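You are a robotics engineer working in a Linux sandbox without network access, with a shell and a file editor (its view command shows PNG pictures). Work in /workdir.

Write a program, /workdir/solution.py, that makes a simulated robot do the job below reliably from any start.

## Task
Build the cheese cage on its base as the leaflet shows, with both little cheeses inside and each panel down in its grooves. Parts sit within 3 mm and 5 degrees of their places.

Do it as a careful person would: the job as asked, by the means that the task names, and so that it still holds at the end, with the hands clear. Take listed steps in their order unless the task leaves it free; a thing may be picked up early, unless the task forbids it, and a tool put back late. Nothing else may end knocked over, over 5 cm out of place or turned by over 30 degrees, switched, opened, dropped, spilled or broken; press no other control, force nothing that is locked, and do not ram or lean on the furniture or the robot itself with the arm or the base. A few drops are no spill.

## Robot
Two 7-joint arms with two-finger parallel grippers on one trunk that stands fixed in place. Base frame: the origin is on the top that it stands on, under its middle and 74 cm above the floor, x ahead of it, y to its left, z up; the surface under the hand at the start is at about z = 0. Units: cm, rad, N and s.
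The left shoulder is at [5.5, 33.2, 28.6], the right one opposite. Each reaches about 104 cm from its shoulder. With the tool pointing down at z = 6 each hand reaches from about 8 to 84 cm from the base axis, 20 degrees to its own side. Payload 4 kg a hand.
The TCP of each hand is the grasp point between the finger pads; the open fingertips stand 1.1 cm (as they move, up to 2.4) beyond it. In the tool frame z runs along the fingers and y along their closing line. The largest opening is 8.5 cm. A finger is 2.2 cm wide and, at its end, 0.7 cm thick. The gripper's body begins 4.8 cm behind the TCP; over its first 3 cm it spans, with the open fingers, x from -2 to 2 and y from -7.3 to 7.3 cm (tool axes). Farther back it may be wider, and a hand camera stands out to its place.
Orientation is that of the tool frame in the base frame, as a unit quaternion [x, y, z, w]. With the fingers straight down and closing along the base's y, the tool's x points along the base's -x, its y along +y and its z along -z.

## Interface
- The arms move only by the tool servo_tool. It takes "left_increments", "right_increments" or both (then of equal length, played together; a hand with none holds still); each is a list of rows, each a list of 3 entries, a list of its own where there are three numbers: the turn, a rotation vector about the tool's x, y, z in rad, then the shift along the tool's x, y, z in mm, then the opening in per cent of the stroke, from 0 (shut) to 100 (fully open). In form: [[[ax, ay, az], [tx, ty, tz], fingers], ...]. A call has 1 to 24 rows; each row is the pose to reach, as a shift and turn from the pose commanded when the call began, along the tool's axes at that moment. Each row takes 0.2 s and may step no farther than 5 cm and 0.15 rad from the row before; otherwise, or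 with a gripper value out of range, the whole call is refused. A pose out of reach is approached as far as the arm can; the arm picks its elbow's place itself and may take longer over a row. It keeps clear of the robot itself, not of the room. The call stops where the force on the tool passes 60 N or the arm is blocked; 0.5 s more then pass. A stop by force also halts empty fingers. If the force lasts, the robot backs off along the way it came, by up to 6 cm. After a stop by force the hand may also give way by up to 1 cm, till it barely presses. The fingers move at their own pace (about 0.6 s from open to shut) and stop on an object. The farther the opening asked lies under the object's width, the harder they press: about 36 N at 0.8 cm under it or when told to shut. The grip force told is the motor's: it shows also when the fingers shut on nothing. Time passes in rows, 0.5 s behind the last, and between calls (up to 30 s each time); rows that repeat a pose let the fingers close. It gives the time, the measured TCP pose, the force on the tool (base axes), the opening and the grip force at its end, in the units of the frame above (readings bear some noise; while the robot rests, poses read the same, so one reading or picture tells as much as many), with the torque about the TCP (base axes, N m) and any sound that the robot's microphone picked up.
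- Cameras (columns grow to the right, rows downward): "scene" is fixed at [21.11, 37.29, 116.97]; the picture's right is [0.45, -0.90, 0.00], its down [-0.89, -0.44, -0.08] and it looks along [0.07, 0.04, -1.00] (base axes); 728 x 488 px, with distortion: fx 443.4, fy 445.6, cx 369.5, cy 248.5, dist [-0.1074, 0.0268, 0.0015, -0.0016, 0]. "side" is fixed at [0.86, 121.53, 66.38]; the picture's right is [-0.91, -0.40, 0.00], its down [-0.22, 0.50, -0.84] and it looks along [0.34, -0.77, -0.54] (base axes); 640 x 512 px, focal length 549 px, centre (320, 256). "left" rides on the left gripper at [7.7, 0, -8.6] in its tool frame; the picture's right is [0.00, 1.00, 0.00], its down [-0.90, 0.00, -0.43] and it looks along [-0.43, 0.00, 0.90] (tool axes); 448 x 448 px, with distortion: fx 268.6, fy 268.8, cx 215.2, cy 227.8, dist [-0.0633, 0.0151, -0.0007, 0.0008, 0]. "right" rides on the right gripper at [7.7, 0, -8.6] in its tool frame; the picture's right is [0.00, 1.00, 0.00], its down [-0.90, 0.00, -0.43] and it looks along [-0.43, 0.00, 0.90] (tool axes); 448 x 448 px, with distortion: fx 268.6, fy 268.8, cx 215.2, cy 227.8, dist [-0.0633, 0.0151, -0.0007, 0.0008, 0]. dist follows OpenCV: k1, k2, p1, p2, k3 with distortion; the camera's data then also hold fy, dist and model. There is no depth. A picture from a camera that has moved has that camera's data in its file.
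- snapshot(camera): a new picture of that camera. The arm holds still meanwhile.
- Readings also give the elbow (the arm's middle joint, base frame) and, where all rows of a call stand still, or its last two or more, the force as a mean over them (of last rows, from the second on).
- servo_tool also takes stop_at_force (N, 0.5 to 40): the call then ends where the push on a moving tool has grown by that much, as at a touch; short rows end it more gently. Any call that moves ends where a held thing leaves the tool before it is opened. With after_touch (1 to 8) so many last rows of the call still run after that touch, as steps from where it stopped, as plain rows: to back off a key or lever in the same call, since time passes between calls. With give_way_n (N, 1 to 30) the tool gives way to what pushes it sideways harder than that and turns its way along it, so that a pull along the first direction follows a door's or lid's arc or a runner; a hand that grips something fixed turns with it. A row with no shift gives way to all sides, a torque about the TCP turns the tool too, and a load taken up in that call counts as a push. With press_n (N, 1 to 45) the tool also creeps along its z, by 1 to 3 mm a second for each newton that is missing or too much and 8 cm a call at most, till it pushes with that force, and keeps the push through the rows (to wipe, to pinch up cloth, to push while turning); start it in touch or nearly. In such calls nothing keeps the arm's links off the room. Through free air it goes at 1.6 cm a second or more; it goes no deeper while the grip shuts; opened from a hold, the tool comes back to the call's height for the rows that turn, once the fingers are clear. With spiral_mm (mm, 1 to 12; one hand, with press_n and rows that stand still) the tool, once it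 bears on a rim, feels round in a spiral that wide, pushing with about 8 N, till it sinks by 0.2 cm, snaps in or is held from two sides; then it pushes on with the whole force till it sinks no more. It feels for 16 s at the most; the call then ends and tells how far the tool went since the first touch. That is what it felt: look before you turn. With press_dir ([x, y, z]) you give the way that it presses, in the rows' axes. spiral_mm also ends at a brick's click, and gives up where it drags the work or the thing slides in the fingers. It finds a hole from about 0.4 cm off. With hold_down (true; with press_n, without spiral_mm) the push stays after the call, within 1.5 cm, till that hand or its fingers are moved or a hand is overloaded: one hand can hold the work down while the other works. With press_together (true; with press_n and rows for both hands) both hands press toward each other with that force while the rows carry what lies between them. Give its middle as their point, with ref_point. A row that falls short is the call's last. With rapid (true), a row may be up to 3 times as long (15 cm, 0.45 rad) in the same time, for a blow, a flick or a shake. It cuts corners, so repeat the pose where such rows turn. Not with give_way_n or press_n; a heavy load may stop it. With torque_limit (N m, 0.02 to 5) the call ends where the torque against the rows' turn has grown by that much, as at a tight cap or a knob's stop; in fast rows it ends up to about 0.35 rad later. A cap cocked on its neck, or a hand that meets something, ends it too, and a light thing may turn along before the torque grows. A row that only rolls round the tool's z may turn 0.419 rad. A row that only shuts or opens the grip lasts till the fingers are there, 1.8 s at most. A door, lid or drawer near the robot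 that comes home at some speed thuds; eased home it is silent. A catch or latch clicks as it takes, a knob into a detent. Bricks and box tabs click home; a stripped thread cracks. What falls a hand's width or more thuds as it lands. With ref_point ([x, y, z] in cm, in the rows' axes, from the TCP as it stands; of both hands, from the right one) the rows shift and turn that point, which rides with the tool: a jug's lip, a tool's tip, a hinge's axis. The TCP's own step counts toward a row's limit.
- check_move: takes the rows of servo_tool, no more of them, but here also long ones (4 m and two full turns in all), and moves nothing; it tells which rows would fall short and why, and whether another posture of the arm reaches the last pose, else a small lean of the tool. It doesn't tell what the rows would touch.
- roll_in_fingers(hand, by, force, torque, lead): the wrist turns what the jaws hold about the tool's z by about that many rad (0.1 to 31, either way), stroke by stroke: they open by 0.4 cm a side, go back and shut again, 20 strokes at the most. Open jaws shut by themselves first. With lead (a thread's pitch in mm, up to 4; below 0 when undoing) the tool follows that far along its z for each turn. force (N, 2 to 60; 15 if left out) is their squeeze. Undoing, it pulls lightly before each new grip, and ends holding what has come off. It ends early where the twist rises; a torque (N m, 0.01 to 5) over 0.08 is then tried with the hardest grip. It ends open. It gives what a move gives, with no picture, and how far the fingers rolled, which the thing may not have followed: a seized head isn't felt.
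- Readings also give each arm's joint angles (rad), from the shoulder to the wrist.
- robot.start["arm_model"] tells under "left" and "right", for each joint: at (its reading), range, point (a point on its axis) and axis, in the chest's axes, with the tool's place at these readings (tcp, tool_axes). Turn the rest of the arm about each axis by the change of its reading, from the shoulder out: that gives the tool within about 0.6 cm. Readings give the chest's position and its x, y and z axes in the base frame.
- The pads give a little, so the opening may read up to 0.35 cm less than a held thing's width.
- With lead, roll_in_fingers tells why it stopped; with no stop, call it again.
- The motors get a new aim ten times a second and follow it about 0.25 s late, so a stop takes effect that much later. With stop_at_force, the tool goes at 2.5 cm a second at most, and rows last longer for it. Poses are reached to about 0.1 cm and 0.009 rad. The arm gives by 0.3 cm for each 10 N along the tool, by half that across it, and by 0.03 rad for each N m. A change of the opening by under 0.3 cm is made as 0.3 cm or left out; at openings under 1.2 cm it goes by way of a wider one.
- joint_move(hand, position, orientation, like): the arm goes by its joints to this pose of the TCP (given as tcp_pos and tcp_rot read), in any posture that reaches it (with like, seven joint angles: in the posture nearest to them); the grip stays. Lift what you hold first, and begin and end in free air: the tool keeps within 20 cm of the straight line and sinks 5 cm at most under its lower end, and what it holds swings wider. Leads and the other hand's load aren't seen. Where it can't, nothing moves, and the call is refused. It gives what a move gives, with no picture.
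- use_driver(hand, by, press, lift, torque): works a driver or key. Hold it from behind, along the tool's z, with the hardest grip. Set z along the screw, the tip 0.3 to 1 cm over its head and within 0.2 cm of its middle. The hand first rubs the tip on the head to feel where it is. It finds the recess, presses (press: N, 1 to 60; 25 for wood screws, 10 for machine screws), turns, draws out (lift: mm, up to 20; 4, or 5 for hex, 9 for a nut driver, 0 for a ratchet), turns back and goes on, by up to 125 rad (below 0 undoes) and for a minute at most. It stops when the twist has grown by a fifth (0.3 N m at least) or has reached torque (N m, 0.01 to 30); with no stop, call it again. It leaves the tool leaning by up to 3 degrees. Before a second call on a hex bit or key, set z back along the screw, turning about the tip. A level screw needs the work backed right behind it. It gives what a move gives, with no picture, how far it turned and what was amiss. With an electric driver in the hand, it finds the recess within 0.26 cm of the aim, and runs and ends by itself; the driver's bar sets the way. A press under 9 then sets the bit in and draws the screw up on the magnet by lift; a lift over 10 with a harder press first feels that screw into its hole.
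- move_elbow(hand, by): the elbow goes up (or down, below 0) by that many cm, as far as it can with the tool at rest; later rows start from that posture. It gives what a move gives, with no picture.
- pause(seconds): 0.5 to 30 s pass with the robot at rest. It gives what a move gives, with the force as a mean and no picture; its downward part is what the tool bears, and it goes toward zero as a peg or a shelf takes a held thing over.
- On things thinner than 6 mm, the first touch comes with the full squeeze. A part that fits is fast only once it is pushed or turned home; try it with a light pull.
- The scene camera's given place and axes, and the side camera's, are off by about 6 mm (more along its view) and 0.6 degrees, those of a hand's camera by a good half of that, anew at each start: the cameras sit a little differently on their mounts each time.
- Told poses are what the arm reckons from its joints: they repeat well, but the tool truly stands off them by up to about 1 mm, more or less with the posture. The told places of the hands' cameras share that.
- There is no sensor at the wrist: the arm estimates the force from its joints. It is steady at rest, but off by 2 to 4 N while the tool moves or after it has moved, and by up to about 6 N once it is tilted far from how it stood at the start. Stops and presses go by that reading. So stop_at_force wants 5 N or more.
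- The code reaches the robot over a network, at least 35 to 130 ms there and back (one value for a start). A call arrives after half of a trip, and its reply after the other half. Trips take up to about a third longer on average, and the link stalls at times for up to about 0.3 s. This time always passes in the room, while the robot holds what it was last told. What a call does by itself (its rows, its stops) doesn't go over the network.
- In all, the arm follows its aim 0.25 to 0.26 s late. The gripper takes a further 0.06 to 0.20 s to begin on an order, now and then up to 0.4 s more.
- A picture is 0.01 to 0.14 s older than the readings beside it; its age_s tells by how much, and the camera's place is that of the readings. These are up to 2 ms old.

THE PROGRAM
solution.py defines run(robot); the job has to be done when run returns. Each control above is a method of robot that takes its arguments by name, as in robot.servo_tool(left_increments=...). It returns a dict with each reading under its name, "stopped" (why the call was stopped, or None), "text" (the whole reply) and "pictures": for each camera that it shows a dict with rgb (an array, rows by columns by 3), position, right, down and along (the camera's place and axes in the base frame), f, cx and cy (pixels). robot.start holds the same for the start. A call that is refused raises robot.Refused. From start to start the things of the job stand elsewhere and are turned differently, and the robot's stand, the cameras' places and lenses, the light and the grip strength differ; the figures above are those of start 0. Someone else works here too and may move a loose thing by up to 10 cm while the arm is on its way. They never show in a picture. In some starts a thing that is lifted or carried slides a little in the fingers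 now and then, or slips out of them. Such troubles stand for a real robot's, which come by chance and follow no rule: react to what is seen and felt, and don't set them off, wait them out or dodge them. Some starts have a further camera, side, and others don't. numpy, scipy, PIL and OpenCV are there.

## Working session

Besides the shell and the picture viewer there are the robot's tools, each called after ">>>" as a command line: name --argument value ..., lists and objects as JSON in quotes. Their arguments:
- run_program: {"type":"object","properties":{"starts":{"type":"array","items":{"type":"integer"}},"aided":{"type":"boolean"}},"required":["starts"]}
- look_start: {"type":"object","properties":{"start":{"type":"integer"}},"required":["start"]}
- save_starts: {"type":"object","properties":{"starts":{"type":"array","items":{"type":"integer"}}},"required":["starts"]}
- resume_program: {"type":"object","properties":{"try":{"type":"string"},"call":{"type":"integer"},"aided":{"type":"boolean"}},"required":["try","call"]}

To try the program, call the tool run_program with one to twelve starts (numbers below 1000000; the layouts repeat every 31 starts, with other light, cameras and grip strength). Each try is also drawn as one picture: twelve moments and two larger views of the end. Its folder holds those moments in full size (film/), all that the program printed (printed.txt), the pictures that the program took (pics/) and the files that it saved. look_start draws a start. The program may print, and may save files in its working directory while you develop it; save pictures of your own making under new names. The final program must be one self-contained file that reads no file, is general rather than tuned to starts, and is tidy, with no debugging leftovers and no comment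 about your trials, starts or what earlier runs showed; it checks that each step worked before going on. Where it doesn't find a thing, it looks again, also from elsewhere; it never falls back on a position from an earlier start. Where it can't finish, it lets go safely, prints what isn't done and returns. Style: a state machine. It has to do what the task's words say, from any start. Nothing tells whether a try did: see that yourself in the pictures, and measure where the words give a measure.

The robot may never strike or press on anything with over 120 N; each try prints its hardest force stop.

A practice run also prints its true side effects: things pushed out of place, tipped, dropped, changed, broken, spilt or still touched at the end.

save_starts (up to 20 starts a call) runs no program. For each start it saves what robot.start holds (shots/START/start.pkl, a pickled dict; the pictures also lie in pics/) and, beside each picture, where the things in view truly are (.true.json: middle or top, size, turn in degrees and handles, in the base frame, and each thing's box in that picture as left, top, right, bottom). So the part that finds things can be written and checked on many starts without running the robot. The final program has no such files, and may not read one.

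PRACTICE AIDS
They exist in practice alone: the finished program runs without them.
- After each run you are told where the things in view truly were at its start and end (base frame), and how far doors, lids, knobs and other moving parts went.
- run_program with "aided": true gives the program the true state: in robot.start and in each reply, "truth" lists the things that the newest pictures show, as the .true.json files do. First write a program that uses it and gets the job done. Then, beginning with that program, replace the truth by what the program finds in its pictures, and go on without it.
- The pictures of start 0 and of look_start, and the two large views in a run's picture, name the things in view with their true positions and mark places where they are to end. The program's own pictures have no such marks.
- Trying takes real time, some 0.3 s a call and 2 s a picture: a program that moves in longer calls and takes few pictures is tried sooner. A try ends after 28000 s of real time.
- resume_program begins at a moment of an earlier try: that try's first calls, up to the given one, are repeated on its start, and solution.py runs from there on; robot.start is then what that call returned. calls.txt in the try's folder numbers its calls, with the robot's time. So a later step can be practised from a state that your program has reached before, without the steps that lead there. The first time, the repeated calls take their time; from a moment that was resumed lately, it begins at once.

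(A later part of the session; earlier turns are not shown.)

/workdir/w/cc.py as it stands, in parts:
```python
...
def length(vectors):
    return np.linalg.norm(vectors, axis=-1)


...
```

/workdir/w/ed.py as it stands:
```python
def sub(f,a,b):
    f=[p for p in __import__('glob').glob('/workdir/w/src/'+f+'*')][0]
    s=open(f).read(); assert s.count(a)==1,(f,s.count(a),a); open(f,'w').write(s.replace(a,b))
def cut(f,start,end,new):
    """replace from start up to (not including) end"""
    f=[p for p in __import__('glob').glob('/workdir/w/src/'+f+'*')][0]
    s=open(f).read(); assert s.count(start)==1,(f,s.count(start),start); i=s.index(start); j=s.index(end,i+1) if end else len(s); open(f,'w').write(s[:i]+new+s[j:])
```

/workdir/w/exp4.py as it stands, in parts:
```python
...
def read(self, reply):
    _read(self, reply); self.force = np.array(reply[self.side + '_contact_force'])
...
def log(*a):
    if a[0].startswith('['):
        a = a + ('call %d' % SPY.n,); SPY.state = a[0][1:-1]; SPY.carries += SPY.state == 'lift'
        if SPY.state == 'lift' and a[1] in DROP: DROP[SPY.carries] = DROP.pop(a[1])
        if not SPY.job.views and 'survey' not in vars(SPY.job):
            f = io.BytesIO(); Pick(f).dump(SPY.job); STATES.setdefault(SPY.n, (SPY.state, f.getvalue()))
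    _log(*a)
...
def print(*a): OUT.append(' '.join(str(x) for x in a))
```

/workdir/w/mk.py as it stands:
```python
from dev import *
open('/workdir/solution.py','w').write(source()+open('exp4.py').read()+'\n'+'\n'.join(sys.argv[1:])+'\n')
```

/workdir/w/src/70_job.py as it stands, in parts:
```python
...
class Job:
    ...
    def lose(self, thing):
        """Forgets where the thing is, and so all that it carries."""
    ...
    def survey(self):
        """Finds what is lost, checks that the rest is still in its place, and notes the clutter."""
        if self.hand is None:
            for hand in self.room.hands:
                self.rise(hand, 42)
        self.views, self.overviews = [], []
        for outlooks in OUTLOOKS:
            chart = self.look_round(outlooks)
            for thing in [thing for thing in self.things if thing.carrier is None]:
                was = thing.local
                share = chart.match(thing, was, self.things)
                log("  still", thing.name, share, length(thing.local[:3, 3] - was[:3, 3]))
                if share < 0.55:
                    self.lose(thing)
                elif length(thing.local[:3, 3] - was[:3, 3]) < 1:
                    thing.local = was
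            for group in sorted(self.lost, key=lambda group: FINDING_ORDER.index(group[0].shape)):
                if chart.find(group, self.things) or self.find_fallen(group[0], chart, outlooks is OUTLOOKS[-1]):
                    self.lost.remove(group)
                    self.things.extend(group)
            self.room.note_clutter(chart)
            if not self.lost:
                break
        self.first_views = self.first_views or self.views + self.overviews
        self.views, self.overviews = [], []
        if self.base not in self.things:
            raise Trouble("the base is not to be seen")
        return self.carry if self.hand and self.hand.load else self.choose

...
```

>>> run_program --starts '[364,365,366,367,368,369,370,371,372,373,374,375]' --aided true

```text
start 364: the program ran to its end; ended at 1255 s after 587 calls; force stops 0; side effects: none; picture: runs/066_start364/film.png
truly, at the start (base frame, cm): cheese cage base middle [44.6, -14.3, 1.6], turned -82.0 degrees; grooved post middle [10.1, -22.2, 6.6], turned 22.0 degrees; grooved post middle [15.6, -19.9, 6.6], turned 22.0 degrees; grooved post middle [21.2, -17.6, 6.6], turned 22.0 degrees; grooved post middle [26.7, -15.3, 6.6], turned 22.0 degrees; draining block middle [26.6, -3.1, 0.9], turned 5.0 degrees; little cheese middle [85.7, -24.7, 1.1], turned 84.0 degrees; little cheese middle [74.6, -2.0, 1.1], turned -84.0 degrees; long gauze panel middle [71.2, -17.4, 5.6], turned 87.0 degrees; long gauze panel middle [66.8, -17.2, 5.6], turned 87.0 degrees; short gauze panel middle [62.4, -17.0, 5.6], turned 87.0 degrees; short gauze panel middle [58.0, -16.8, 5.6], turned 87.0 degrees; cage roof middle [24.4, 16.3, 2.7], turned 25.0 degrees; leaflet middle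 [64.0, 15.4, 13.3], turned 8.0 degrees; panel holder middle [64.6, -17.1, 1.1], turned 87.0 degrees; post holder middle [18.4, -18.7, 1.2], turned 22.0 degrees
truly, at the end (base frame, cm): cheese cage base middle [44.7, -14.3, 1.6], turned -82.0 degrees; grooved post middle [49.1, -6.2, 6.8], turned -170.0 degrees; grooved post middle [51.1, -21.0, 6.8], turned 98.0 degrees; grooved post middle [38.3, -7.6, 6.8], turned -82.0 degrees; grooved post middle [40.2, -22.4, 6.8], turned 8.0 degrees; draining block middle [44.8, -14.4, 3.5], turned -82.0 degrees; little cheese middle [45.0, -17.0, 4.9], turned 137.0 degrees; little cheese middle [44.3, -11.4, 4.9], turned -64.0 degrees; long gauze panel middle [39.3, -15.1, 7.6], turned 98.0 degrees; long gauze panel middle [50.1, -13.5, 7.6], turned 97.0 degrees; short gauze panel middle [43.6, -7.0, 7.6], turned -173.0 degrees; short gauze panel middle [45.7, -21.7, 7.6], turned 8.0 degrees; cage roof middle [44.7, -14.2, 14.2], turned -82.0 degrees; leaflet middle [15.0, 58.1, 13.3], turned 180.0 degrees
placed 12 misses 1 cpu 172 | ?? call 71 little cheese [66.4, -0.9, 1.1] -86.0 0 err [-8.43  1.09  0.05] | inspect: the cheese is not where it was | !! call 504 joint_move the held thing left the tool (injected) | carry: the right arm the held thing left the tool (injected) | DROPPED roof | The cheese cage is built.

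start 365: the program ran to its end; ended at 982 s after 503 calls; force stops 0; side effects: none; picture: runs/066_start365/film.png
truly, at the start (base frame, cm): cheese cage base middle [33.7, 41.0, 1.6], turned -99.0 degrees; grooved post middle [10.4, 74.5, 6.6], turned -54.0 degrees; grooved post middle [13.9, 69.7, 6.6], turned -54.0 degrees; grooved post middle [17.5, 64.9, 6.6], turned -54.0 degrees; grooved post middle [21.1, 60.0, 6.6], turned -54.0 degrees; draining block middle [32.8, 69.2, 0.9], turned -71.0 degrees; little cheese middle [13.0, 7.8, 1.9], turned -154.0 degrees; little cheese middle [32.0, 3.6, 1.1], turned -93.0 degrees; long gauze panel middle [32.2, 12.6, 5.6], turned 5.0 degrees; long gauze panel middle [31.9, 17.0, 5.6], turned 5.0 degrees; short gauze panel middle [31.5, 21.4, 5.6], turned 5.0 degrees; short gauze panel middle [31.1, 25.8, 5.6], turned 5.0 degrees; cage roof middle [64.0, 60.0, 2.7], turned -91.0 degrees; oak stave middle [31.3, -19.3, 5.2], turned -90.0 degrees; leaflet middle [56.2, 25.9, 13.3], turned -90.0 degrees; oak stave middle [26.5, -19.3, 5.2], turned -90.0 degrees
truly, at the end (base frame, cm): cheese cage base middle [33.7, 41.0, 1.6], turned -99.0 degrees; grooved post middle [37.9, 32.7, 6.8], turned 81.0 degrees; grooved post middle [27.1, 34.4, 6.8], turned -9.0 degrees; grooved post middle [40.3, 47.5, 6.8], turned 171.0 degrees; grooved post middle [29.5, 49.2, 6.8], turned -98.0 degrees; draining block middle [33.7, 41.0, 3.5], turned -99.0 degrees; little cheese middle [33.3, 38.2, 4.9], turned -13.0 degrees; little cheese middle [34.2, 43.7, 4.9], turned -27.0 degrees; long gauze panel middle [28.4, 41.7, 7.6], turned 81.0 degrees; long gauze panel middle [39.1, 40.1, 7.6], turned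 81.0 degrees; short gauze panel middle [32.5, 33.6, 7.6], turned -9.0 degrees; short gauze panel middle [34.9, 48.3, 7.6], turned 171.0 degrees; cage roof middle [33.8, 40.9, 14.2], turned -99.0 degrees
placed 12 misses 0 cpu 145 | ?? call 47 draining block [31.6, 74.2, 0.9] -72.0 0 err [-1.19  4.93  0.01] | !! call 428 joint_move the held thing left the tool (injected) | carry: the left arm the held thing left the tool (injected) | DROPPED roof | The cheese cage is built.

start 366: the program ran to its end; ended at 1238 s after 579 calls; force stops 0; side effects: none; picture: runs/066_start366/film.png
truly, at the start (base frame, cm): cheese cage base middle [43.5, -10.5, 1.6], turned -79.0 degrees; grooved post middle [11.2, -15.9, 6.6], turned 10.0 degrees; grooved post middle [17.1, -14.9, 6.6], turned 10.0 degrees; grooved post middle [23.0, -13.9, 6.6], turned 10.0 degrees; grooved post middle [28.9, -12.9, 6.6], turned 10.0 degrees; draining block middle [17.1, -4.1, 0.9], turned 1.0 degrees; little cheese middle [63.3, 3.6, 1.1], turned -151.0 degrees; little cheese middle [93.4, -17.5, 1.5], turned 172.0 degrees; long gauze panel middle [71.7, -19.0, 5.6], turned 72.0 degrees; long gauze panel middle [67.5, -17.6, 5.6], turned 72.0 degrees; short gauze panel middle [63.3, -16.3, 5.6], turned 72.0 degrees; short gauze panel middle [59.1, -15.0, 5.6], turned 72.0 degrees; cage roof middle [19.8, 15.2, 2.7], turned 29.0 degrees; leaflet middle [56.8, 29.1, 13.3], turned 10.0 degrees; panel holder middle [65.4, -17.0, 1.1], turned 72.0 degrees; post holder middle [20.0, -14.4, 1.2], turned 10.0 degrees
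truly, at the end (base frame, cm): cheese cage base middle [43.5, -10.4, 1.6], turned -79.0 degrees; grooved post middle [47.4, -2.0, 6.8], turned -168.0 degrees; grooved post middle [50.3, -16.8, 6.8], turned 101.0 degrees; grooved post middle [36.6, -4.2, 6.8], turned -79.0 degrees; grooved post middle [39.6, -18.9, 6.8], turned 11.0 degrees; draining block middle [43.5, -10.5, 3.5], turned 102.0 degrees; little cheese middle [44.0, -13.3, 4.9], turned 176.0 degrees; little cheese middle [42.9, -7.7, 4.9], turned 78.0 degrees; long gauze panel middle [48.8, -9.3, 7.6], turned 101.0 degrees; long gauze panel middle [38.1, -11.5, 7.6], turned 101.0 degrees; short gauze panel middle [42.0, -3.2, 7.6], turned -169.0 degrees; short gauze panel middle [45.0, -17.8, 7.6], turned 11.0 degrees; cage roof middle [43.6, -10.5, 14.2], turned -79.0 degrees; leaflet middle [15.0, 58.1, 13.3], turned 180.0 degrees
placed 12 misses 0 cpu 158 | !! call 52 servo_tool stopped in row 1 (right hand): the held thing left the tool; the comma | lift: the draining block has left the fingers | DROPPED draining block | !! call 502 joint_move the held thing left the tool (injected) | carry: the right arm the held thing left the tool (injected) | DROPPED roof | The cheese cage is built.

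start 367: the program ran to its end; ended at 1290 s after 586 calls; force stops 0; side effects: none; picture: runs/066_start367/film.png
truly, at the start (base frame, cm): cheese cage base middle [33.6, 38.2, 1.6], turned -173.0 degrees; grooved post middle [14.6, 72.1, 6.6], turned -89.0 degrees; grooved post middle [14.6, 66.1, 6.6], turned -89.0 degrees; grooved post middle [14.7, 60.1, 6.6], turned -89.0 degrees; grooved post middle [14.8, 54.1, 6.6], turned -89.0 degrees; draining block middle [29.7, 61.8, 0.9], turned -63.0 degrees; little cheese middle [24.0, 3.7, 1.6], turned -149.0 degrees; little cheese middle [44.0, 1.9, 1.1], turned -51.0 degrees; long gauze panel middle [23.5, 11.5, 5.6], turned 3.0 degrees; long gauze panel middle [23.3, 15.8, 5.6], turned 3.0 degrees; short gauze panel middle [23.0, 20.2, 5.6], turned 3.0 degrees; short gauze panel middle [22.8, 24.6, 5.6], turned 3.0 degrees; cage roof middle [51.6, 65.9, 2.7], turned -37.0 degrees; small beech board middle [28.4, 0.4, 0.4], turned -90.0 degrees; oak stave middle [31.3, -19.3, 5.2], turned -90.0 degrees; oak stave middle [26.5, -19.3, 5.2], turned -90.0 degrees
truly, at the end (base frame, cm): cheese cage base middle [33.7, 38.2, 1.6], turned -173.0 degrees; grooved post middle [27.0, 31.8, 6.8], turned 8.0 degrees; grooved post middle [41.8, 33.7, 6.8], turned 97.0 degrees; grooved post middle [40.4, 44.6, 6.8], turned -175.0 degrees; grooved post middle [25.5, 42.7, 6.8], turned -83.0 degrees; draining block middle [33.7, 38.2, 3.5], turned -172.0 degrees; little cheese middle [36.5, 38.6, 4.9], turned -67.0 degrees; little cheese middle [31.0, 37.9, 4.9], turned 46.0 degrees; long gauze panel middle [33.0, 43.7, 7.6], turned 7.0 degrees; long gauze panel middle [34.4, 32.7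, 7.6], turned 7.0 degrees; short gauze panel middle [41.0, 39.1, 7.6], turned 97.0 degrees; short gauze panel middle [26.3, 37.1, 7.6], turned -83.0 degrees; cage roof middle [33.8, 38.2, 14.2], turned 7.0 degrees; post holder middle [14.7, 63.1, 1.2], turned -89.0 degrees
placed 12 misses 0 cpu 173 | grasp: the cheese is not where it was | ?? call 145 little cheese [24.0, 3.7, 1.6] -149.0 18 err [ -6.91 -34.24  -3.3 ] | !! call 494 joint_move the held thing left the tool (injected) | carry: the left arm the held thing left the tool (injected) | DROPPED roof | ?? call 532 cage roof [39.1, 51.1, 7.9] -10.0 58 err [-0.28  3.66 -0.96] | The cheese cage is built.

start 368: the program ran to its end; ended at 1072 s after 484 calls; force stops 0; side effects: none; picture: runs/066_start368/film.png
truly, at the start (base frame, cm): cheese cage base middle [25.7, 30.6, 1.6], turned -19.0 degrees; grooved post middle [15.1, 64.2, 6.6], turned -67.0 degrees; grooved post middle [17.5, 58.7, 6.6], turned -67.0 degrees; grooved post middle [19.8, 53.2, 6.6], turned -67.0 degrees; grooved post middle [22.1, 47.6, 6.6], turned -67.0 degrees; draining block middle [38.2, 54.0, 0.9], turned -76.0 degrees; little cheese middle [11.9, -9.0, 1.1], turned 113.0 degrees; little cheese middle [33.2, -16.7, 1.9], turned 0.0 degrees; long gauze panel middle [24.4, 2.0, 5.6], turned -4.0 degrees; long gauze panel middle [24.7, 6.4, 5.6], turned -4.0 degrees; short gauze panel middle [25.0, 10.8, 5.6], turned -4.0 degrees; short gauze panel middle [25.3, 15.2, 5.6], turned -4.0 degrees; cage roof middle [61.9, 57.9, 2.7], turned -14.0 degrees; leaflet middle [59.6, 16.0, 13.3], turned -76.0 degrees; panel holder middle [24.8, 8.6, 1.1], turned -4.0 degrees; small beech board middle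 [32.1, -12.9, 0.4], turned -100.0 degrees
truly, at the end (base frame, cm): cheese cage base middle [25.7, 30.6, 1.6], turned -19.0 degrees; grooved post middle [31.0, 23.0, 6.8], turned 71.0 degrees; grooved post middle [34.5, 33.4, 6.8], turned 161.0 degrees; grooved post middle [20.4, 38.2, 6.8], turned -109.0 degrees; grooved post middle [16.8, 27.8, 6.8], turned -19.0 degrees; draining block middle [25.8, 30.6, 3.5], turned 161.0 degrees; little cheese middle [28.3, 29.7, 4.9], turned 169.0 degrees; little cheese middle [23.1, 31.5, 4.9], turned 11.0 degrees; long gauze panel middle [24.0, 25.5, 7.6], turned -19.0 degrees; long gauze panel middle [27.4, 35.7, 7.6], turned -19.0 degrees; cage roof middle [25.7, 30.6, 14.2], turned -19.0 degrees
placed 12 misses 0 cpu 154 | !! call 412 joint_move the held thing left the tool (injected) | carry: the left arm the held thing left the tool (injected) | DROPPED roof | The cheese cage is built.

start 369: the program ran to its end; ended at 2321 s after 1032 calls; force stops 0; side effects: none; picture: runs/066_start369/film.png
truly, at the start (base frame, cm): cheese cage base middle [20.0, 61.3, 1.6], turned -12.0 degrees; grooved post middle [1.8, 95.5, 6.6], turned -64.0 degrees; grooved post middle [4.4, 90.1, 6.6], turned -64.0 degrees; grooved post middle [7.1, 84.7, 6.6], turned -64.0 degrees; grooved post middle [9.8, 79.3, 6.6], turned -64.0 degrees; draining block middle [21.8, 78.8, 0.9], turned -91.0 degrees; little cheese middle [24.9, 22.0, 1.1], turned 78.0 degrees; little cheese middle [8.4, 10.1, 1.1], turned -96.0 degrees; long gauze panel middle [22.1, 32.0, 5.6], turned 8.0 degrees; long gauze panel middle [21.5, 36.4, 5.6], turned 8.0 degrees; short gauze panel middle [21.0, 40.7, 5.6],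 turned 8.0 degrees; short gauze panel middle [20.4, 45.1, 5.6], turned 8.0 degrees; cage roof middle [43.8, 84.1, 2.7], turned -105.0 degrees; leaflet middle [52.8, 43.7, 13.3], turned -101.0 degrees; leaflet middle [54.9, -4.0, 13.3], turned -90.0 degrees; steel hoop middle [33.5, -4.5, 1.0], turned -90.0 degrees
truly, at the end (base frame, cm): cheese cage base middle [20.0, 61.3, 1.6], turned -12.0 degrees; grooved post middle [26.2, 54.4, 6.8], turned 78.0 degrees; grooved post middle [28.5, 65.2, 6.8], turned 168.0 degrees; grooved post middle [13.8, 68.2, 6.8], turned -102.0 degrees; grooved post middle [11.5, 57.5, 6.8], turned -12.0 degrees; draining block middle [20.0, 61.3, 3.5], turned 167.0 degrees; little cheese middle [22.8, 60.8, 4.9], turned 80.0 degrees; little cheese middle [17.2, 61.9, 4.9], turned 28.0 degrees; long gauze panel middle [21.1, 66.7, 7.6], turned 168.0 degrees; long gauze panel middle [18.9, 56.0, 7.6], turned -12.0 degrees; short gauze panel middle [12.7, 62.8, 7.6], turned 78.0 degrees; short gauze panel middle [27.3, 59.9, 7.6], turned 78.0 degrees; cage roof middle [22.9, 65.0, 14.9], turned -21.0 degrees
placed 11 misses 0 cpu 394 | ?? call 116 little cheese [4.0, 13.5, 1.1] -94.0 0 err [-4.37  3.38  0.15] | grasp: the cheese is not where it was | !! call 488 joint_move the held thing left the tool (injected) | carry: the left arm the held thing left the tool (injected) | DROPPED roof | ?? call 525 cage roof [22.9, 65.0, 14.9] -21.0 7 err [0.47 1.14 4.63] | survey: the base is not to be seen | survey: the base is not to be seen | survey: the base is not to be seen | survey: the base is not to be seen | survey: the base is n

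start 370: the program did not end by itself; ended at 840 s after 453 calls; force stops 0; side effects: none; picture: runs/066_start370/film.png
truly, at the start (base frame, cm): cheese cage base middle [32.9, 30.5, 1.6], turned 177.0 degrees; grooved post middle [28.3, 64.3, 6.6], turned -91.0 degrees; grooved post middle [28.2, 58.3, 6.6], turned -91.0 degrees; grooved post middle [28.0, 52.3, 6.6], turned -91.0 degrees; grooved post middle [27.9, 46.3, 6.6], turned -91.0 degrees; draining block middle [16.3, 46.3, 0.9], turned -95.0 degrees; little cheese middle [15.6, -9.1, 1.6], turned -88.0 degrees; little cheese middle [15.3, 17.6, 1.1], turned -102.0 degrees; long gauze panel middle [31.9, 3.6, 5.6], turned -6.0 degrees; long gauze panel middle [32.4, 8.0, 5.6], turned -6.0 degrees; short gauze panel middle [32.9, 12.3, 5.6], turned -6.0 degrees; short gauze panel middle [33.4, 16.7, 5.6], turned -6.0 degrees; cage roof middle [45.7, 58.8, 2.7], turned -70.0 degrees; panel holder middle [32.6, 10.1, 1.1], turned -6.0 degrees; post holder middle [28.1, 55.3, 1.2], turned -91.0 degrees; leaflet middle [63.1, 23.1, 13.3], turned -87.0 degrees
truly, at the end (base frame, cm): cheese cage base middle [33.0, 30.5, 1.6], turned 177.0 degrees; grooved post middle [25.2, 25.4, 6.8], turned -3.0 degrees; grooved post middle [40.7, 35.7, 6.8], turned 177.0 degrees; grooved post middle [40.1, 24.7, 6.8], turned 88.0 degrees; grooved post middle [25.7, 36.3, 6.8], turned -93.0 degrees; draining block middle [33.0, 30.5, 3.5], turned 177.0 degrees; little cheese middle [35.8, 30.5, 4.9], turned -47.0 degrees; little cheese middle [30.2, 30.6, 4.9], turned -44.0 degrees; long gauze panel middle [32.7, 25.1, 7.6], turned -3.0 degrees; long gauze panel middle [33.2, 36.0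, 7.6], turned -3.0 degrees; short gauze panel middle [40.3, 30.2, 7.6], turned 87.0 degrees; short gauze panel middle [25.5, 30.9, 7.6], turned 87.0 degrees; cage roof middle [44.0, 53.5, 2.7], turned -81.0 degrees; post holder middle [28.1, 55.3, 1.2], turned -91.0 degrees; leaflet middle [63.1, 23.1, 13.3], turned -87.0 degrees; panel holder middle [32.6, 10.1, 1.1], turned -6.0 degrees

start 371: the program ran to its end; ended at 1815 s after 763 calls; force stops 0; side effects: none; picture: runs/066_start371/film.png
truly, at the start (base frame, cm): cheese cage base middle [43.1, -8.9, 1.6], turned -93.0 degrees; grooved post middle [12.0, -18.8, 6.6], turned 16.0 degrees; grooved post middle [17.8, -17.2, 6.6], turned 16.0 degrees; grooved post middle [23.5, -15.5, 6.6], turned 16.0 degrees; grooved post middle [29.3, -13.9, 6.6], turned 16.0 degrees; draining block middle [16.5, -2.9, 0.9], turned 2.0 degrees; little cheese middle [82.2, 3.5, 1.7], turned -54.0 degrees; little cheese middle [94.7, -15.7, 1.1], turned -112.0 degrees; long gauze panel middle [70.4, -7.8, 5.6], turned 93.0 degrees; long gauze panel middle [66.0, -8.1, 5.6], turned 93.0 degrees; short gauze panel middle [61.6, -8.3, 5.6], turned 93.0 degrees; short gauze panel middle [57.2, -8.6, 5.6], turned 93.0 degrees; cage roof middle [22.0, 14.5, 2.7], turned 27.0 degrees; leaflet middle [64.6, 20.9, 13.3], turned -3.0 degrees; panel holder middle [63.8, -8.2, 1.1], turned 93.0 degrees; post holder middle [20.6, -16.4, 1.2], turned 16.0 degrees
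truly, at the end (base frame, cm): cheese cage base middle [43.1, -8.9, 1.6], turned -93.0 degrees; grooved post middle [49.0, -1.8, 6.8], turned 178.0 degrees; grooved post middle [48.1, -16.7, 6.8], turned 87.0 degrees; grooved post middle [38.1, -1.2, 6.8], turned -94.0 degrees; grooved post middle [37.3, -16.1, 6.8], turned -3.0 degrees; draining block middle [43.1, -9.0, 3.5], turned 87.0 degrees; little cheese middle [43.0, -11.7, 4.9], turned -47.0 degrees; little cheese middle [43.3, -6.1, 4.9], turned -26.0 degrees; long gauze panel middle [48.6, -9.2, 7.6], turned 87.0 degrees; long gauze panel middle [37.7, -8.7, 7.6], turned 87.0 degrees; short gauze panel middle [43.6, -1.5, 7.6], turned -3.0 degrees; short gauze panel middle [42.7, -16.3, 7.6], turned -3.0 degrees; cage roof middle [25.6, 13.0, 2.8], turned 60.0 degrees; leaflet middle [15.0, 58.1, 13.3], turned 180.0 degrees
placed 11 misses 0 cpu 338 | !! call 423 joint_move the held thing left the tool (injected) | carry: the left arm the held thing left the tool (injected) | DROPPED roof | ?? call 464 cage roof [23.8, 12.8, 2.8] 55.0 151 err [-0.88  1.24 -3.45] | choose: there is no way to put a roof in place | choose: there is no way to put a roof in place | choose: there is no way to put a roof in place | choose: there is no way to put a roof in place | choose: there is no way to put a roof in place | choose: there is no way to put a roof

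start 372: the program did not end by itself; ended at 790 s after 437 calls; force stops 0; side effects: none; picture: runs/066_start372/film.png
truly, at the start (base frame, cm): cheese cage base middle [27.1, 42.6, 1.6], turned -176.0 degrees; grooved post middle [18.4, 73.5, 6.6], turned -84.0 degrees; grooved post middle [19.1, 67.6, 6.6], turned -84.0 degrees; grooved post middle [19.7, 61.6, 6.6], turned -84.0 degrees; grooved post middle [20.3, 55.6, 6.6], turned -84.0 degrees; draining block middle [33.0, 74.7, 0.9], turned 108.0 degrees; little cheese middle [44.1, 19.7, 1.1], turned 76.0 degrees; little cheese middle [16.6, 2.1, 1.5], turned -36.0 degrees; long gauze panel middle [25.1, 13.0, 5.6], turned -15.0 degrees; long gauze panel middle [26.3, 17.3, 5.6], turned -15.0 degrees; short gauze panel middle [27.4, 21.5, 5.6], turned -15.0 degrees; short gauze panel middle [28.6, 25.7, 5.6], turned -15.0 degrees; cage roof middle [53.9, 68.3, 2.7], turned -104.0 degrees; oak stave middle [31.3, -19.3, 5.2], turned -90.0 degrees; post holder middle [19.4, 64.6, 1.2], turned -84.0 degrees; panel holder middle [26.9, 19.4, 1.1], turned -15.0 degrees
truly, at the end (base frame, cm): cheese cage base middle [27.1, 42.6, 1.6], turned -176.0 degrees; grooved post middle [20.0, 36.6, 6.8], turned 4.0 degrees; grooved post middle [34.2, 48.5, 6.8], turned -176.0 degrees; grooved post middle [34.9, 37.6, 6.8], turned 94.0 degrees; grooved post middle [19.3, 47.5, 6.8], turned -86.0 degrees; draining block middle [27.2, 42.5, 3.5], turned 4.0 degrees; little cheese middle [30.0, 42.8, 4.9], turned 65.0 degrees; little cheese middle [24.2, 42.4, 4.9], turned -16.0 degrees; long gauze panel middle [26.7, 48.0, 7.6], turned 4.0 degrees; long gauze panel middle [27.4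, 37.1, 7.6], turned 4.0 degrees; short gauze panel middle [34.6, 43.0, 7.6], turned 94.0 degrees; short gauze panel middle [19.7, 42.0, 7.6], turned 94.0 degrees; cage roof middle [51.4, 66.8, 2.7], turned -111.0 degrees; leaflet middle [65.5, 32.5, 13.3], turned -86.0 degrees; post holder middle [19.4, 64.6, 1.2], turned -84.0 degrees; leaflet middle [93.2, 70.0, 13.3], turned 90.0 degrees

start 373: the program ran to its end; ended at 1099 s after 514 calls; force stops 0; side effects: none; picture: runs/066_start373/film.png
truly, at the start (base frame, cm): cheese cage base middle [43.7, -20.8, 1.6], turned 105.0 degrees; grooved post middle [7.6, -19.4, 6.6], turned 19.0 degrees; grooved post middle [13.2, -17.4, 6.6], turned 19.0 degrees; grooved post middle [18.9, -15.5, 6.6], turned 19.0 degrees; grooved post middle [24.6, -13.5, 6.6], turned 19.0 degrees; draining block middle [26.1, -3.3, 0.9], turned -171.0 degrees; little cheese middle [58.6, 2.3, 1.1], turned -99.0 degrees; little cheese middle [77.1, -31.2, 1.1], turned 145.0 degrees; long gauze panel middle [72.2, -12.7, 5.6], turned 88.0 degrees; long gauze panel middle [67.8, -12.5, 5.6], turned 88.0 degrees; short gauze panel middle [63.4, -12.4, 5.6], turned 88.0 degrees; short gauze panel middle [59.0, -12.2, 5.6], turned 88.0 degrees; cage roof middle [24.3, 18.0, 2.7], turned -6.0 degrees; leaflet middle [59.6, 22.5, 13.3], turned -5.0 degrees; panel holder middle [65.6, -12.5, 1.1], turned 88.0 degrees; post holder middle [16.1, -16.5, 1.2], turned 19.0 degrees
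truly, at the end (base frame, cm): cheese cage base middle [43.6, -20.8, 1.6], turned 105.0 degrees; grooved post middle [47.0, -12.2, 6.8], turned -165.0 degrees; grooved post middle [50.9, -26.6, 6.8], turned 105.0 degrees; grooved post middle [36.4, -15.1, 6.8], turned -75.0 degrees; grooved post middle [40.3, -29.5, 6.8], turned 15.0 degrees; draining block middle [43.7, -20.8, 3.5], turned 105.0 degrees; little cheese middle [44.5, -23.6, 4.9], turned -99.0 degrees; little cheese middle [43.0, -18.1, 4.9], turned 129.0 degrees; long gauze panel middle [38.4, -22.2, 7.6], turned 106.0 degrees; long gauze panel middle [48.9, -19.4, 7.6], turned 105.0 degrees; short gauze panel middle [41.7, -13.7, 7.6], turned 15.0 degrees; short gauze panel middle [45.7, -28.0, 7.6], turned 15.0 degrees; cage roof middle [43.7, -20.8, 14.2], turned -75.0 degrees; leaflet middle [15.0, 58.1, 13.3], turned 180.0 degrees
placed 12 misses 1 cpu 159 | !! call 436 joint_move the held thing left the tool (injected) | carry: the right arm the held thing left the tool (injected) | DROPPED roof | The cheese cage is built.

start 374: the program ran to its end; ended at 938 s after 471 calls; force stops 0; side effects: none; picture: runs/066_start374/film.png
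truly, at the start (base frame, cm): cheese cage base middle [44.3, -5.0, 1.6], turned -102.0 degrees; grooved post middle [11.2, -12.4, 6.6], turned -19.0 degrees; grooved post middle [16.9, -14.3, 6.6], turned -19.0 degrees; grooved post middle [22.6, -16.2, 6.6], turned -19.0 degrees; grooved post middle [28.3, -18.1, 6.6], turned -19.0 degrees; draining block middle [17.7, -1.7, 0.9], turned 14.0 degrees; little cheese middle [61.5, 8.1, 1.1], turned -14.0 degrees; little cheese middle [76.6, -20.2, 1.1], turned -14.0 degrees; long gauze panel middle [72.9, -5.7, 5.6], turned 95.0 degrees; long gauze panel middle [68.5, -6.1, 5.6], turned 95.0 degrees; short gauze panel middle [64.2, -6.5, 5.6], turned 95.0 degrees; short gauze panel middle [59.8, -6.9, 5.6], turned 95.0 degrees; cage roof middle [15.8, 13.2, 2.7], turned 1.0 degrees; leaflet middle [54.6, 25.7, 13.3], turned -9.0 degrees; post holder middle [19.7, -15.2, 1.2], turned -19.0 degrees; panel holder middle [66.4, -6.3, 1.1], turned 95.0 degrees
truly, at the end (base frame, cm): cheese cage base middle [44.3, -5.0, 1.6], turned -102.0 degrees; grooved post middle [51.1, 1.2, 6.8], turned 168.0 degrees; grooved post middle [48.1, -13.4, 6.8], turned 79.0 degrees; grooved post middle [40.4, 3.5, 6.8], turned -103.0 degrees; grooved post middle [37.3, -11.2, 6.8], turned -12.0 degrees; draining block middle [44.3, -5.0, 3.5], turned 78.0 degrees; little cheese middle [43.7, -7.8, 4.9], turned -56.0 degrees; little cheese middle [44.8, -2.2, 4.9], turned 49.0 degrees; long gauze panel middle [38.9, -3.8, 7.6], turned 78.0 degrees; long gauze panel middle [49.6, -6.1, 7.6], turned 78.0 degrees; short gauze panel middle [42.8, -12.4, 7.6], turned 168.0 degrees; short gauze panel middle [45.8, 2.3, 7.6], turned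 168.0 degrees; cage roof middle [44.2, -5.0, 14.2], turned -102.0 degrees; leaflet middle [15.0, 58.1, 13.3], turned 180.0 degrees
placed 12 misses 0 cpu 169 | !! call 396 joint_move the held thing left the tool (injected) | carry: the left arm the held thing left the tool (injected) | DROPPED roof | ?? call 436 cage roof [32.4, -1.0, 7.9] 73.0 58 err [-3.37  1.27 -0.45] | The cheese cage is built.

start 375: the program ran to its end; ended at 1041 s after 485 calls; force stops 0; side effects: none; picture: runs/066_start375/film.png
truly, at the start (base frame, cm): cheese cage base middle [29.4, 40.3, 1.6], turned -97.0 degrees; grooved post middle [9.5, 65.4, 6.6], turned -86.0 degrees; grooved post middle [10.0, 59.4, 6.6], turned -86.0 degrees; grooved post middle [10.4, 53.4, 6.6], turned -86.0 degrees; grooved post middle [10.9, 47.5, 6.6], turned -86.0 degrees; draining block middle [32.0, 73.9, 0.9], turned -93.0 degrees; little cheese middle [41.1, 19.7, 1.1], turned -111.0 degrees; little cheese middle [10.4, 19.3, 1.1], turned 102.0 degrees; long gauze panel middle [27.5, 12.4, 5.6], turned 0.0 degrees; long gauze panel middle [27.5, 16.8, 5.6], turned 0.0 degrees; short gauze panel middle [27.5, 21.2, 5.6], turned 0.0 degrees; short gauze panel middle [27.5, 25.6, 5.6], turned 0.0 degrees; cage roof middle [50.9, 67.8, 2.7], turned -98.0 degrees; post holder middle [10.2, 56.4, 1.2], turned -86.0 degrees; small beech board middle [24.0, 1.0, 0.4], turned -90.0 degrees; panel holder middle [27.5, 19.0, 1.1], turned 0.0 degrees
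truly, at the end (base frame, cm): cheese cage base middle [29.4, 40.3, 1.6], turned -97.0 degrees; grooved post middle [35.7, 47.1, 6.8], turned 174.0 degrees; grooved post middle [34.0, 32.3, 6.8], turned 84.0 degrees; grooved post middle [24.8, 48.3, 6.8], turned -96.0 degrees; grooved post middle [23.1, 33.4, 6.8], turned -6.0 degrees; draining block middle [29.4, 40.3, 3.5], turned -97.0 degrees; little cheese middle [29.0, 37.4, 4.9], turned -72.0 degrees; little cheese middle [29.6, 43.0, 4.9], turned -130.0 degrees; long gauze panel middle [24.0, 40.9, 7.6], turned 83.0 degrees; long gauze panel middle [34.8, 39.7, 7.6], turned 84.0 degrees; short gauze panel middle [30.1, 47.7, 7.6], turned -6.0 degrees; short gauze panel middle [28.6, 32.9, 7.6], turned -6.0 degrees; cage roof middle [29.4, 40.3, 14.2], turned -96.0 degrees; post holder middle [10.2, 56.4, 1.2], turned -86.0 degrees
placed 12 misses 1 cpu 157 | !! call 399 joint_move the held thing left the tool (injected) | carry: the left arm the held thing left the tool (injected) | DROPPED roof | The cheese cage is built.
```

```bash
cd /workdir/runs; for s in 370 372; do echo == $s; ls -la 066_start$s; cat 066_start$s/printed.txt | tail -20; tail -8 066_start$s/calls.txt; done; free -m; cat /workdir/w/mem.txt | tail -20
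```

```text
== 370
total 1772
drwxr-xr-x   4 agent agent    4096 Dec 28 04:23 .
drwxr-xr-x 247 agent agent   12288 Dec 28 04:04 ..
-rw-r--r--   1 agent agent   10041 Jan  1  1970 calls.txt
drwxr-xr-x   2 agent agent    4096 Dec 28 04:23 film
-rw-r--r--   1 agent agent 1639847 Jan  1  1970 film.png
drwxr-xr-x   2 agent agent   12288 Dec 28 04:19 pics
-rw-r--r--   1 agent agent       0 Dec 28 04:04 printed.txt
-rw-r--r--   1 agent agent  124397 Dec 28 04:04 solution.py
446 826.7 s joint_move
447 829.8 s joint_move
448 829.9 s snapshot
449 835.0 s joint_move
450 835.2 s snapshot
451 837.4 s joint_move
452 839.9 s joint_move
453 840.4 s snapshot
== 372
total 1800
drwxr-xr-x   4 agent agent    4096 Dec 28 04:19 .
drwxr-xr-x 247 agent agent   12288 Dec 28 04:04 ..
-rw-r--r--   1 agent agent    9677 Jan  1  1970 calls.txt
drwxr-xr-x   2 agent agent    4096 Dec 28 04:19 film
-rw-r--r--   1 agent agent 1669240 Jan  1  1970 film.png
drwxr-xr-x   2 agent agent   12288 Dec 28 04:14 pics
-rw-r--r--   1 agent agent       0 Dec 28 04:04 printed.txt
-rw-r--r--   1 agent agent  124397 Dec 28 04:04 solution.py
430 763.4 s joint_move
431 769.9 s joint_move
432 773.3 s joint_move
433 773.4 s snapshot
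434 778.7 s joint_move
435 778.7 s snapshot
436 790.4 s joint_move
437 790.4 s snapshot
               total        used        free      shared  buff/cache   available
Mem:            3984         382        2792          13        1074        3602
Swap:              0           0           0
1393
1438
988
971
1045
992
988
998
976
985
1091
1021
1009
1026
1025
1063
507
379
380
380
```

```bash
cd /workdir/w; awk '/DROPPED roof/{p=1} p' ../runs/066_start369/log.txt | cut -c1-200 | head -60; echo; awk '/DROPPED roof/{p=1} p' ../runs/066_start371/log.txt | cut -c1-200 | head -50
```

```text
DROPPED roof
[survey] roof call 491
  still base 0.27 0.10
  still post holder 0.99 0.06
  still panel holder 0.98 0.15
  find roof 0.44+0.41 0.39+0.18 False
  hunt [2.65 2.62 2.6 ] [22.43 63.86 10.27]
  find base 0.63+0.35 0.63+0.37 False
   ?? call 525 cage roof [22.9, 65.0, 14.9] -21.0 7 err [0.47 1.14 4.63] 
  still post holder 0.99 0.02
  still panel holder 0.98 0.15
  still roof 0.22 1.51
  find roof 0.47+0.45 0.35+0.21 False
  hunt [3.96 3.96 3.96] [26.36 64.78 10.31]
  find base 0.65+0.38 0.65+0.36 False
survey: the base is not to be seen
[recover] roof call 555
[survey] roof call 558
  still post holder 0.99 0.15
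  still panel holder 0.98 0.12
  still roof 0.16 1.19
  find roof 0.45+0.48 0.35+0.36 False
  hunt [2.65 2.65 2.64] [22.34 64.01 10.39]
  find base 0.63+0.37 0.63+0.37 False
  still post holder 0.99 0.13
  still panel holder 0.99 0.12
  still roof 0.21 1.33
  find roof 0.48+0.44 0.36+0.23 False
  hunt [4.04 3.99 3.98] [22.37 64.19 10.05]
  find base 0.65+0.35 0.65+0.35 False
survey: the base is not to be seen
[recover] roof call 623
[survey] roof call 626
  still post holder 1.00 0.04
  still panel holder 0.98 0.06
  still roof 0.24 1.72
  find roof 0.45+0.50 0.35+0.37 False
  hunt [2.55 2.54 2.54] [22.69 63.32  6.48]
  find base 0.62+0.35 0.62+0.36 False
  still post holder 0.99 0.06
  still panel holder 0.99 0.06
  still roof 0.35 0.67
  find roof 0.47+0.44 0.35+0.20 False
  hunt [3.94 3.94 3.94] [24.16 65.64  9.39]
  find base 0.65+0.37 0.65+0.36 False
survey: the base is not to be seen
[recover] roof call 691
[survey] roof call 694
  still post holder 1.00 0.05
  still panel holder 0.98 0.12
  still roof 0.46 0.98
  find roof 0.45+0.50 0.34+0.37 False
  hunt [2.72 2.71 2.63] [22.33 64.41 10.21]
  find base 0.62+0.34 0.62+0.36 False
  still post holder 0.99 0.05
  still panel holder 0.99 0.12
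  still roof 0.23 1.73
  find roof 0.48+0.41 0.35+0.19 False
  hunt [4.02 4.02 4.02] [24.34 65.99  9.41]
  find base 0.64+0.36 0.64+0.34 False

DROPPED roof
[survey] roof call 426
  still base 0.82 0.07
  still post holder 0.93 0.11
  still panel holder 0.97 0.17
  find roof 0.69+0.30 False
  hunt [2.34 2.32 2.31] [24.68 11.56  6.25]
[choose] roof call 460
[inspect] roof call 460
  viewpoint 2.46
   ?? call 464 cage roof [23.8, 12.8, 2.8] 55.0 151 err [-0.88  1.24 -3.45] 
  viewpoint 2.30
  viewpoint 4.30
  best (0.19 448) (0.17 447) (0.13 485) (0.12 486)
  best (0.73 546) (0.72 546) (0.72 546) (0.72 546) (0.71 541) (0.70 541)
  near hunt 0.31 0.73
  knob [ 0.   -2.04]
  lies [23.86 12.78  2.64] 55 t151
[choose] roof call 469
  plan right roof [23.86 12.78  2.64] 55 t151 cost -0.80 lean 2.63 DETOUR DRAG
[drag] roof call 470
  dragged [2.12 2.12 0.  ] [ 2.18  2.17 -1.7 ] [ 1.7 -0.3  7.7] None
[inspect] roof call 478
  viewpoint 2.04
  viewpoint 2.53
  viewpoint 2.25
  best (0.19 516) (0.18 517) (0.11 577) (0.11 577)
  best (0.88 570) (0.88 570) (0.87 570) (0.88 570) (0.88 570) (0.88 570)
  near hunt 0.31 0.88
  knob [ 0.   -2.82]
  lies [25.58 12.93  2.67] -119 t156
[choose] roof call 485
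choose: there is no way to put a roof in place
[recover] roof call 485
[survey] roof call 488
  still base 0.82 0.03
  still post holder 0.95 0.08
  still panel holder 0.96 0.18
  find roof 0.68+0.68 [25.24 13.58  2.65] 55 t0
[choose] roof call 522
[inspect] roof call 522
  viewpoint 2.46
  viewpoint 2.31
  viewpoint 2.30
  best (0.21 551) (0.20 550) (0.10 592) (0.11 593)
  best (0.81 572) (0.81 569) (0.81 569) (0.81 572) (0.78 570) (0.78 569)
  near hunt 0.33 0.81
  knob [ 0.   -2.76]
  lies [25.61 12.93  2.67] 60 t156
[choose] roof call 530
```

```bash
cd /workdir/runs; python3 - <<'E'
import glob,re,collections
rows=[]
n=0
for f in sorted(glob.glob('*/log.txt')):
    t=open(f).read(); run=f.split('/')[0]
    if 'call 0' not in t[:200]: continue
    n+=1
    L=t.split('\n')
    for i,l in enumerate(L):
        if l.startswith('DROPPED'):
            ctx=' '.join(L[max(0,i-6):i])
            if 'injected' in ctx: continue
            st=re.findall(r'\[(\w+)\]',ctx)
            lies=next((x.strip() for x in L[i:] if x.startswith('  lies')),'')
            print(run,l[8:],st[-2:] ,lies,'|',L[-1][:50])
print(n)
E
for f in */printed.txt; do r=$(dirname $f); [ -f $r/log.txt ] || { grep -H "left the" $f | cut -c1-110; }; done | tail -30
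```

```text
015_start124 post ['carry', 'recover']  | grasp: the fingers missed the post
017_start141 post ['carry', 'recover']  |    ?? call 205 grooved post [37.0, -9.6, 5.9] -49.
025_start135 cheese ['lift', 'recover']  | Not in place: long panel, long panel, short panel,
025_start142 cheese ['carry', 'recover']  | The cheese cage is built.
027_start153 draining block ['back_off', 'recover'] lies 0.96 [33.13 30.55  3.47] -3 t1 | Not in place: post, post, long panel, long panel, 
029_start202 draining block ['lift', 'recover'] lies 0.77 [31.16 76.49  0.97] 135 t0 | The cheese cage is built.
030_start209 cheese ['carry', 'recover'] lies [60.68 -4.61  0.99] 0 t0 | Not in place: cheese, post, post, post, post, long
034_start213 roof ['lift', 'recover'] lies [62.13 57.87  2.71] 167 t0 | The cheese cage is built.
034_start214 cheese ['lift', 'recover'] lies [ 8.46 10.06  1.04] 60 t0 | The cheese cage is built.
035_start221 draining block ['lift', 'recover'] lies [16.35 -4.93  0.89] 177 t0 | The cheese cage is built.
039_start273 cheese ['carry', 'recover'] lies [56.01  5.92  1.04] -180 t0 | The cheese cage is built.
066_start366 draining block ['lift', 'recover'] lies [17.1  -4.06  0.83] 1 t0 | The cheese cage is built.
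130
028_start201/printed.txt:lift: the post has left the fingers
038_start230/printed.txt:lift: the roof has left the fingers
050_start314/printed.txt:lift: the roof has left the fingers
050_start315/printed.txt:lift: the cheese has left the fingers
050_start317/printed.txt:lift: the draining block has left the fingers
052_start336/printed.txt:carry: the left arm stopped (left hand): the held thing left the tool; the commanded 
055_start346/printed.txt:carry: the right arm stopped (right hand): the held thing left the tool; the commande
055_start349/printed.txt:lift: the roof has left the fingers
055_start351/printed.txt:lift: the short panel has left the fingers
063_start355/printed.txt:carry: the right arm stopped (right hand): the held thing left the tool; the commande
063_start362/printed.txt:carry: the left arm stopped (left hand): the held thing left the tool; the commanded 
```

```bash
cd /workdir/w; python3 - <<'E'
from ed import *
sub('70','''        """Finds what is lost, checks that the rest is still in its place, and notes the clutter."""
''','''        """Finds what is lost, checks that the rest is still in its place, and notes the clutter.

        A fallen part may hide the base, which is then left to be checked from near by.
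        """
''')
sub('70','''                if share < 0.55:
                    self.lose(thing)
                elif length(thing.local[:3, 3] - was[:3, 3]) < 1:
''','''                if share < 0.55 and not (thing is self.base and self.fallen):
                    self.lose(thing)
                elif share < 0.55 or length(thing.local[:3, 3] - was[:3, 3]) < 1:
''')
E
grep -n "^\[recover" ../runs/066_start369/log.txt | head -3; python3 mk.py "RESUME=('066_start369',488)"
```

```text
91:[recover] cheese call 116
432:[recover] roof call 488
449:[recover] roof call 555
```

>>> resume_program --try "066_start369" --call 488 --aided true

```text
start 369: the program ran to its end; ended at 1167 s after 80 calls; force stops 0; side effects: none; picture: runs/067_start369/film.png
truly, at the start (base frame, cm): cheese cage base middle [20.0, 61.3, 1.6], turned -12.0 degrees; grooved post middle [1.8, 95.5, 6.6], turned -64.0 degrees; grooved post middle [4.4, 90.1, 6.6], turned -64.0 degrees; grooved post middle [7.1, 84.7, 6.6], turned -64.0 degrees; grooved post middle [9.8, 79.3, 6.6], turned -64.0 degrees; draining block middle [21.8, 78.8, 0.9], turned -91.0 degrees; little cheese middle [24.9, 22.0, 1.1], turned 78.0 degrees; little cheese middle [8.4, 10.1, 1.1], turned -96.0 degrees; long gauze panel middle [22.1, 32.0, 5.6], turned 8.0 degrees; long gauze panel middle [21.5, 36.4, 5.6], turned 8.0 degrees; short gauze panel middle [21.0, 40.7, 5.6], turned 8.0 degrees; short gauze panel middle [20.4, 45.1, 5.6], turned 8.0 degrees; cage roof middle [43.8, 84.1, 2.7], turned -105.0 degrees; leaflet middle [52.8, 43.7, 13.3], turned -101.0 degrees; leaflet middle [54.9, -4.0, 13.3], turned -90.0 degrees; steel hoop middle [33.5, -4.5, 1.0], turned -90.0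 degrees
truly, at the end (base frame, cm): cheese cage base middle [20.0, 61.3, 1.6], turned -12.0 degrees; grooved post middle [26.2, 54.4, 6.8], turned 78.0 degrees; grooved post middle [28.5, 65.2, 6.8], turned 168.0 degrees; grooved post middle [13.8, 68.2, 6.8], turned -102.0 degrees; grooved post middle [11.5, 57.5, 6.8], turned -12.0 degrees; draining block middle [20.0, 61.3, 3.5], turned 167.0 degrees; little cheese middle [22.8, 60.8, 4.9], turned 80.0 degrees; little cheese middle [17.2, 61.9, 4.9], turned 28.0 degrees; long gauze panel middle [21.1, 66.7, 7.6], turned 168.0 degrees; long gauze panel middle [18.9, 56.0, 7.6], turned -12.0 degrees; short gauze panel middle [12.7, 62.8, 7.6], turned 78.0 degrees; short gauze panel middle [27.3, 59.9, 7.6], turned 78.0 degrees; cage roof middle [20.1, 61.4, 14.2], turned -12.0 degrees
placed 12 misses 0 cpu 24 | DROPPED roof | ?? call 525 cage roof [22.9, 65.0, 14.9] -21.0 7 err [0.73 0.35 2.06] | The cheese cage is built.
```

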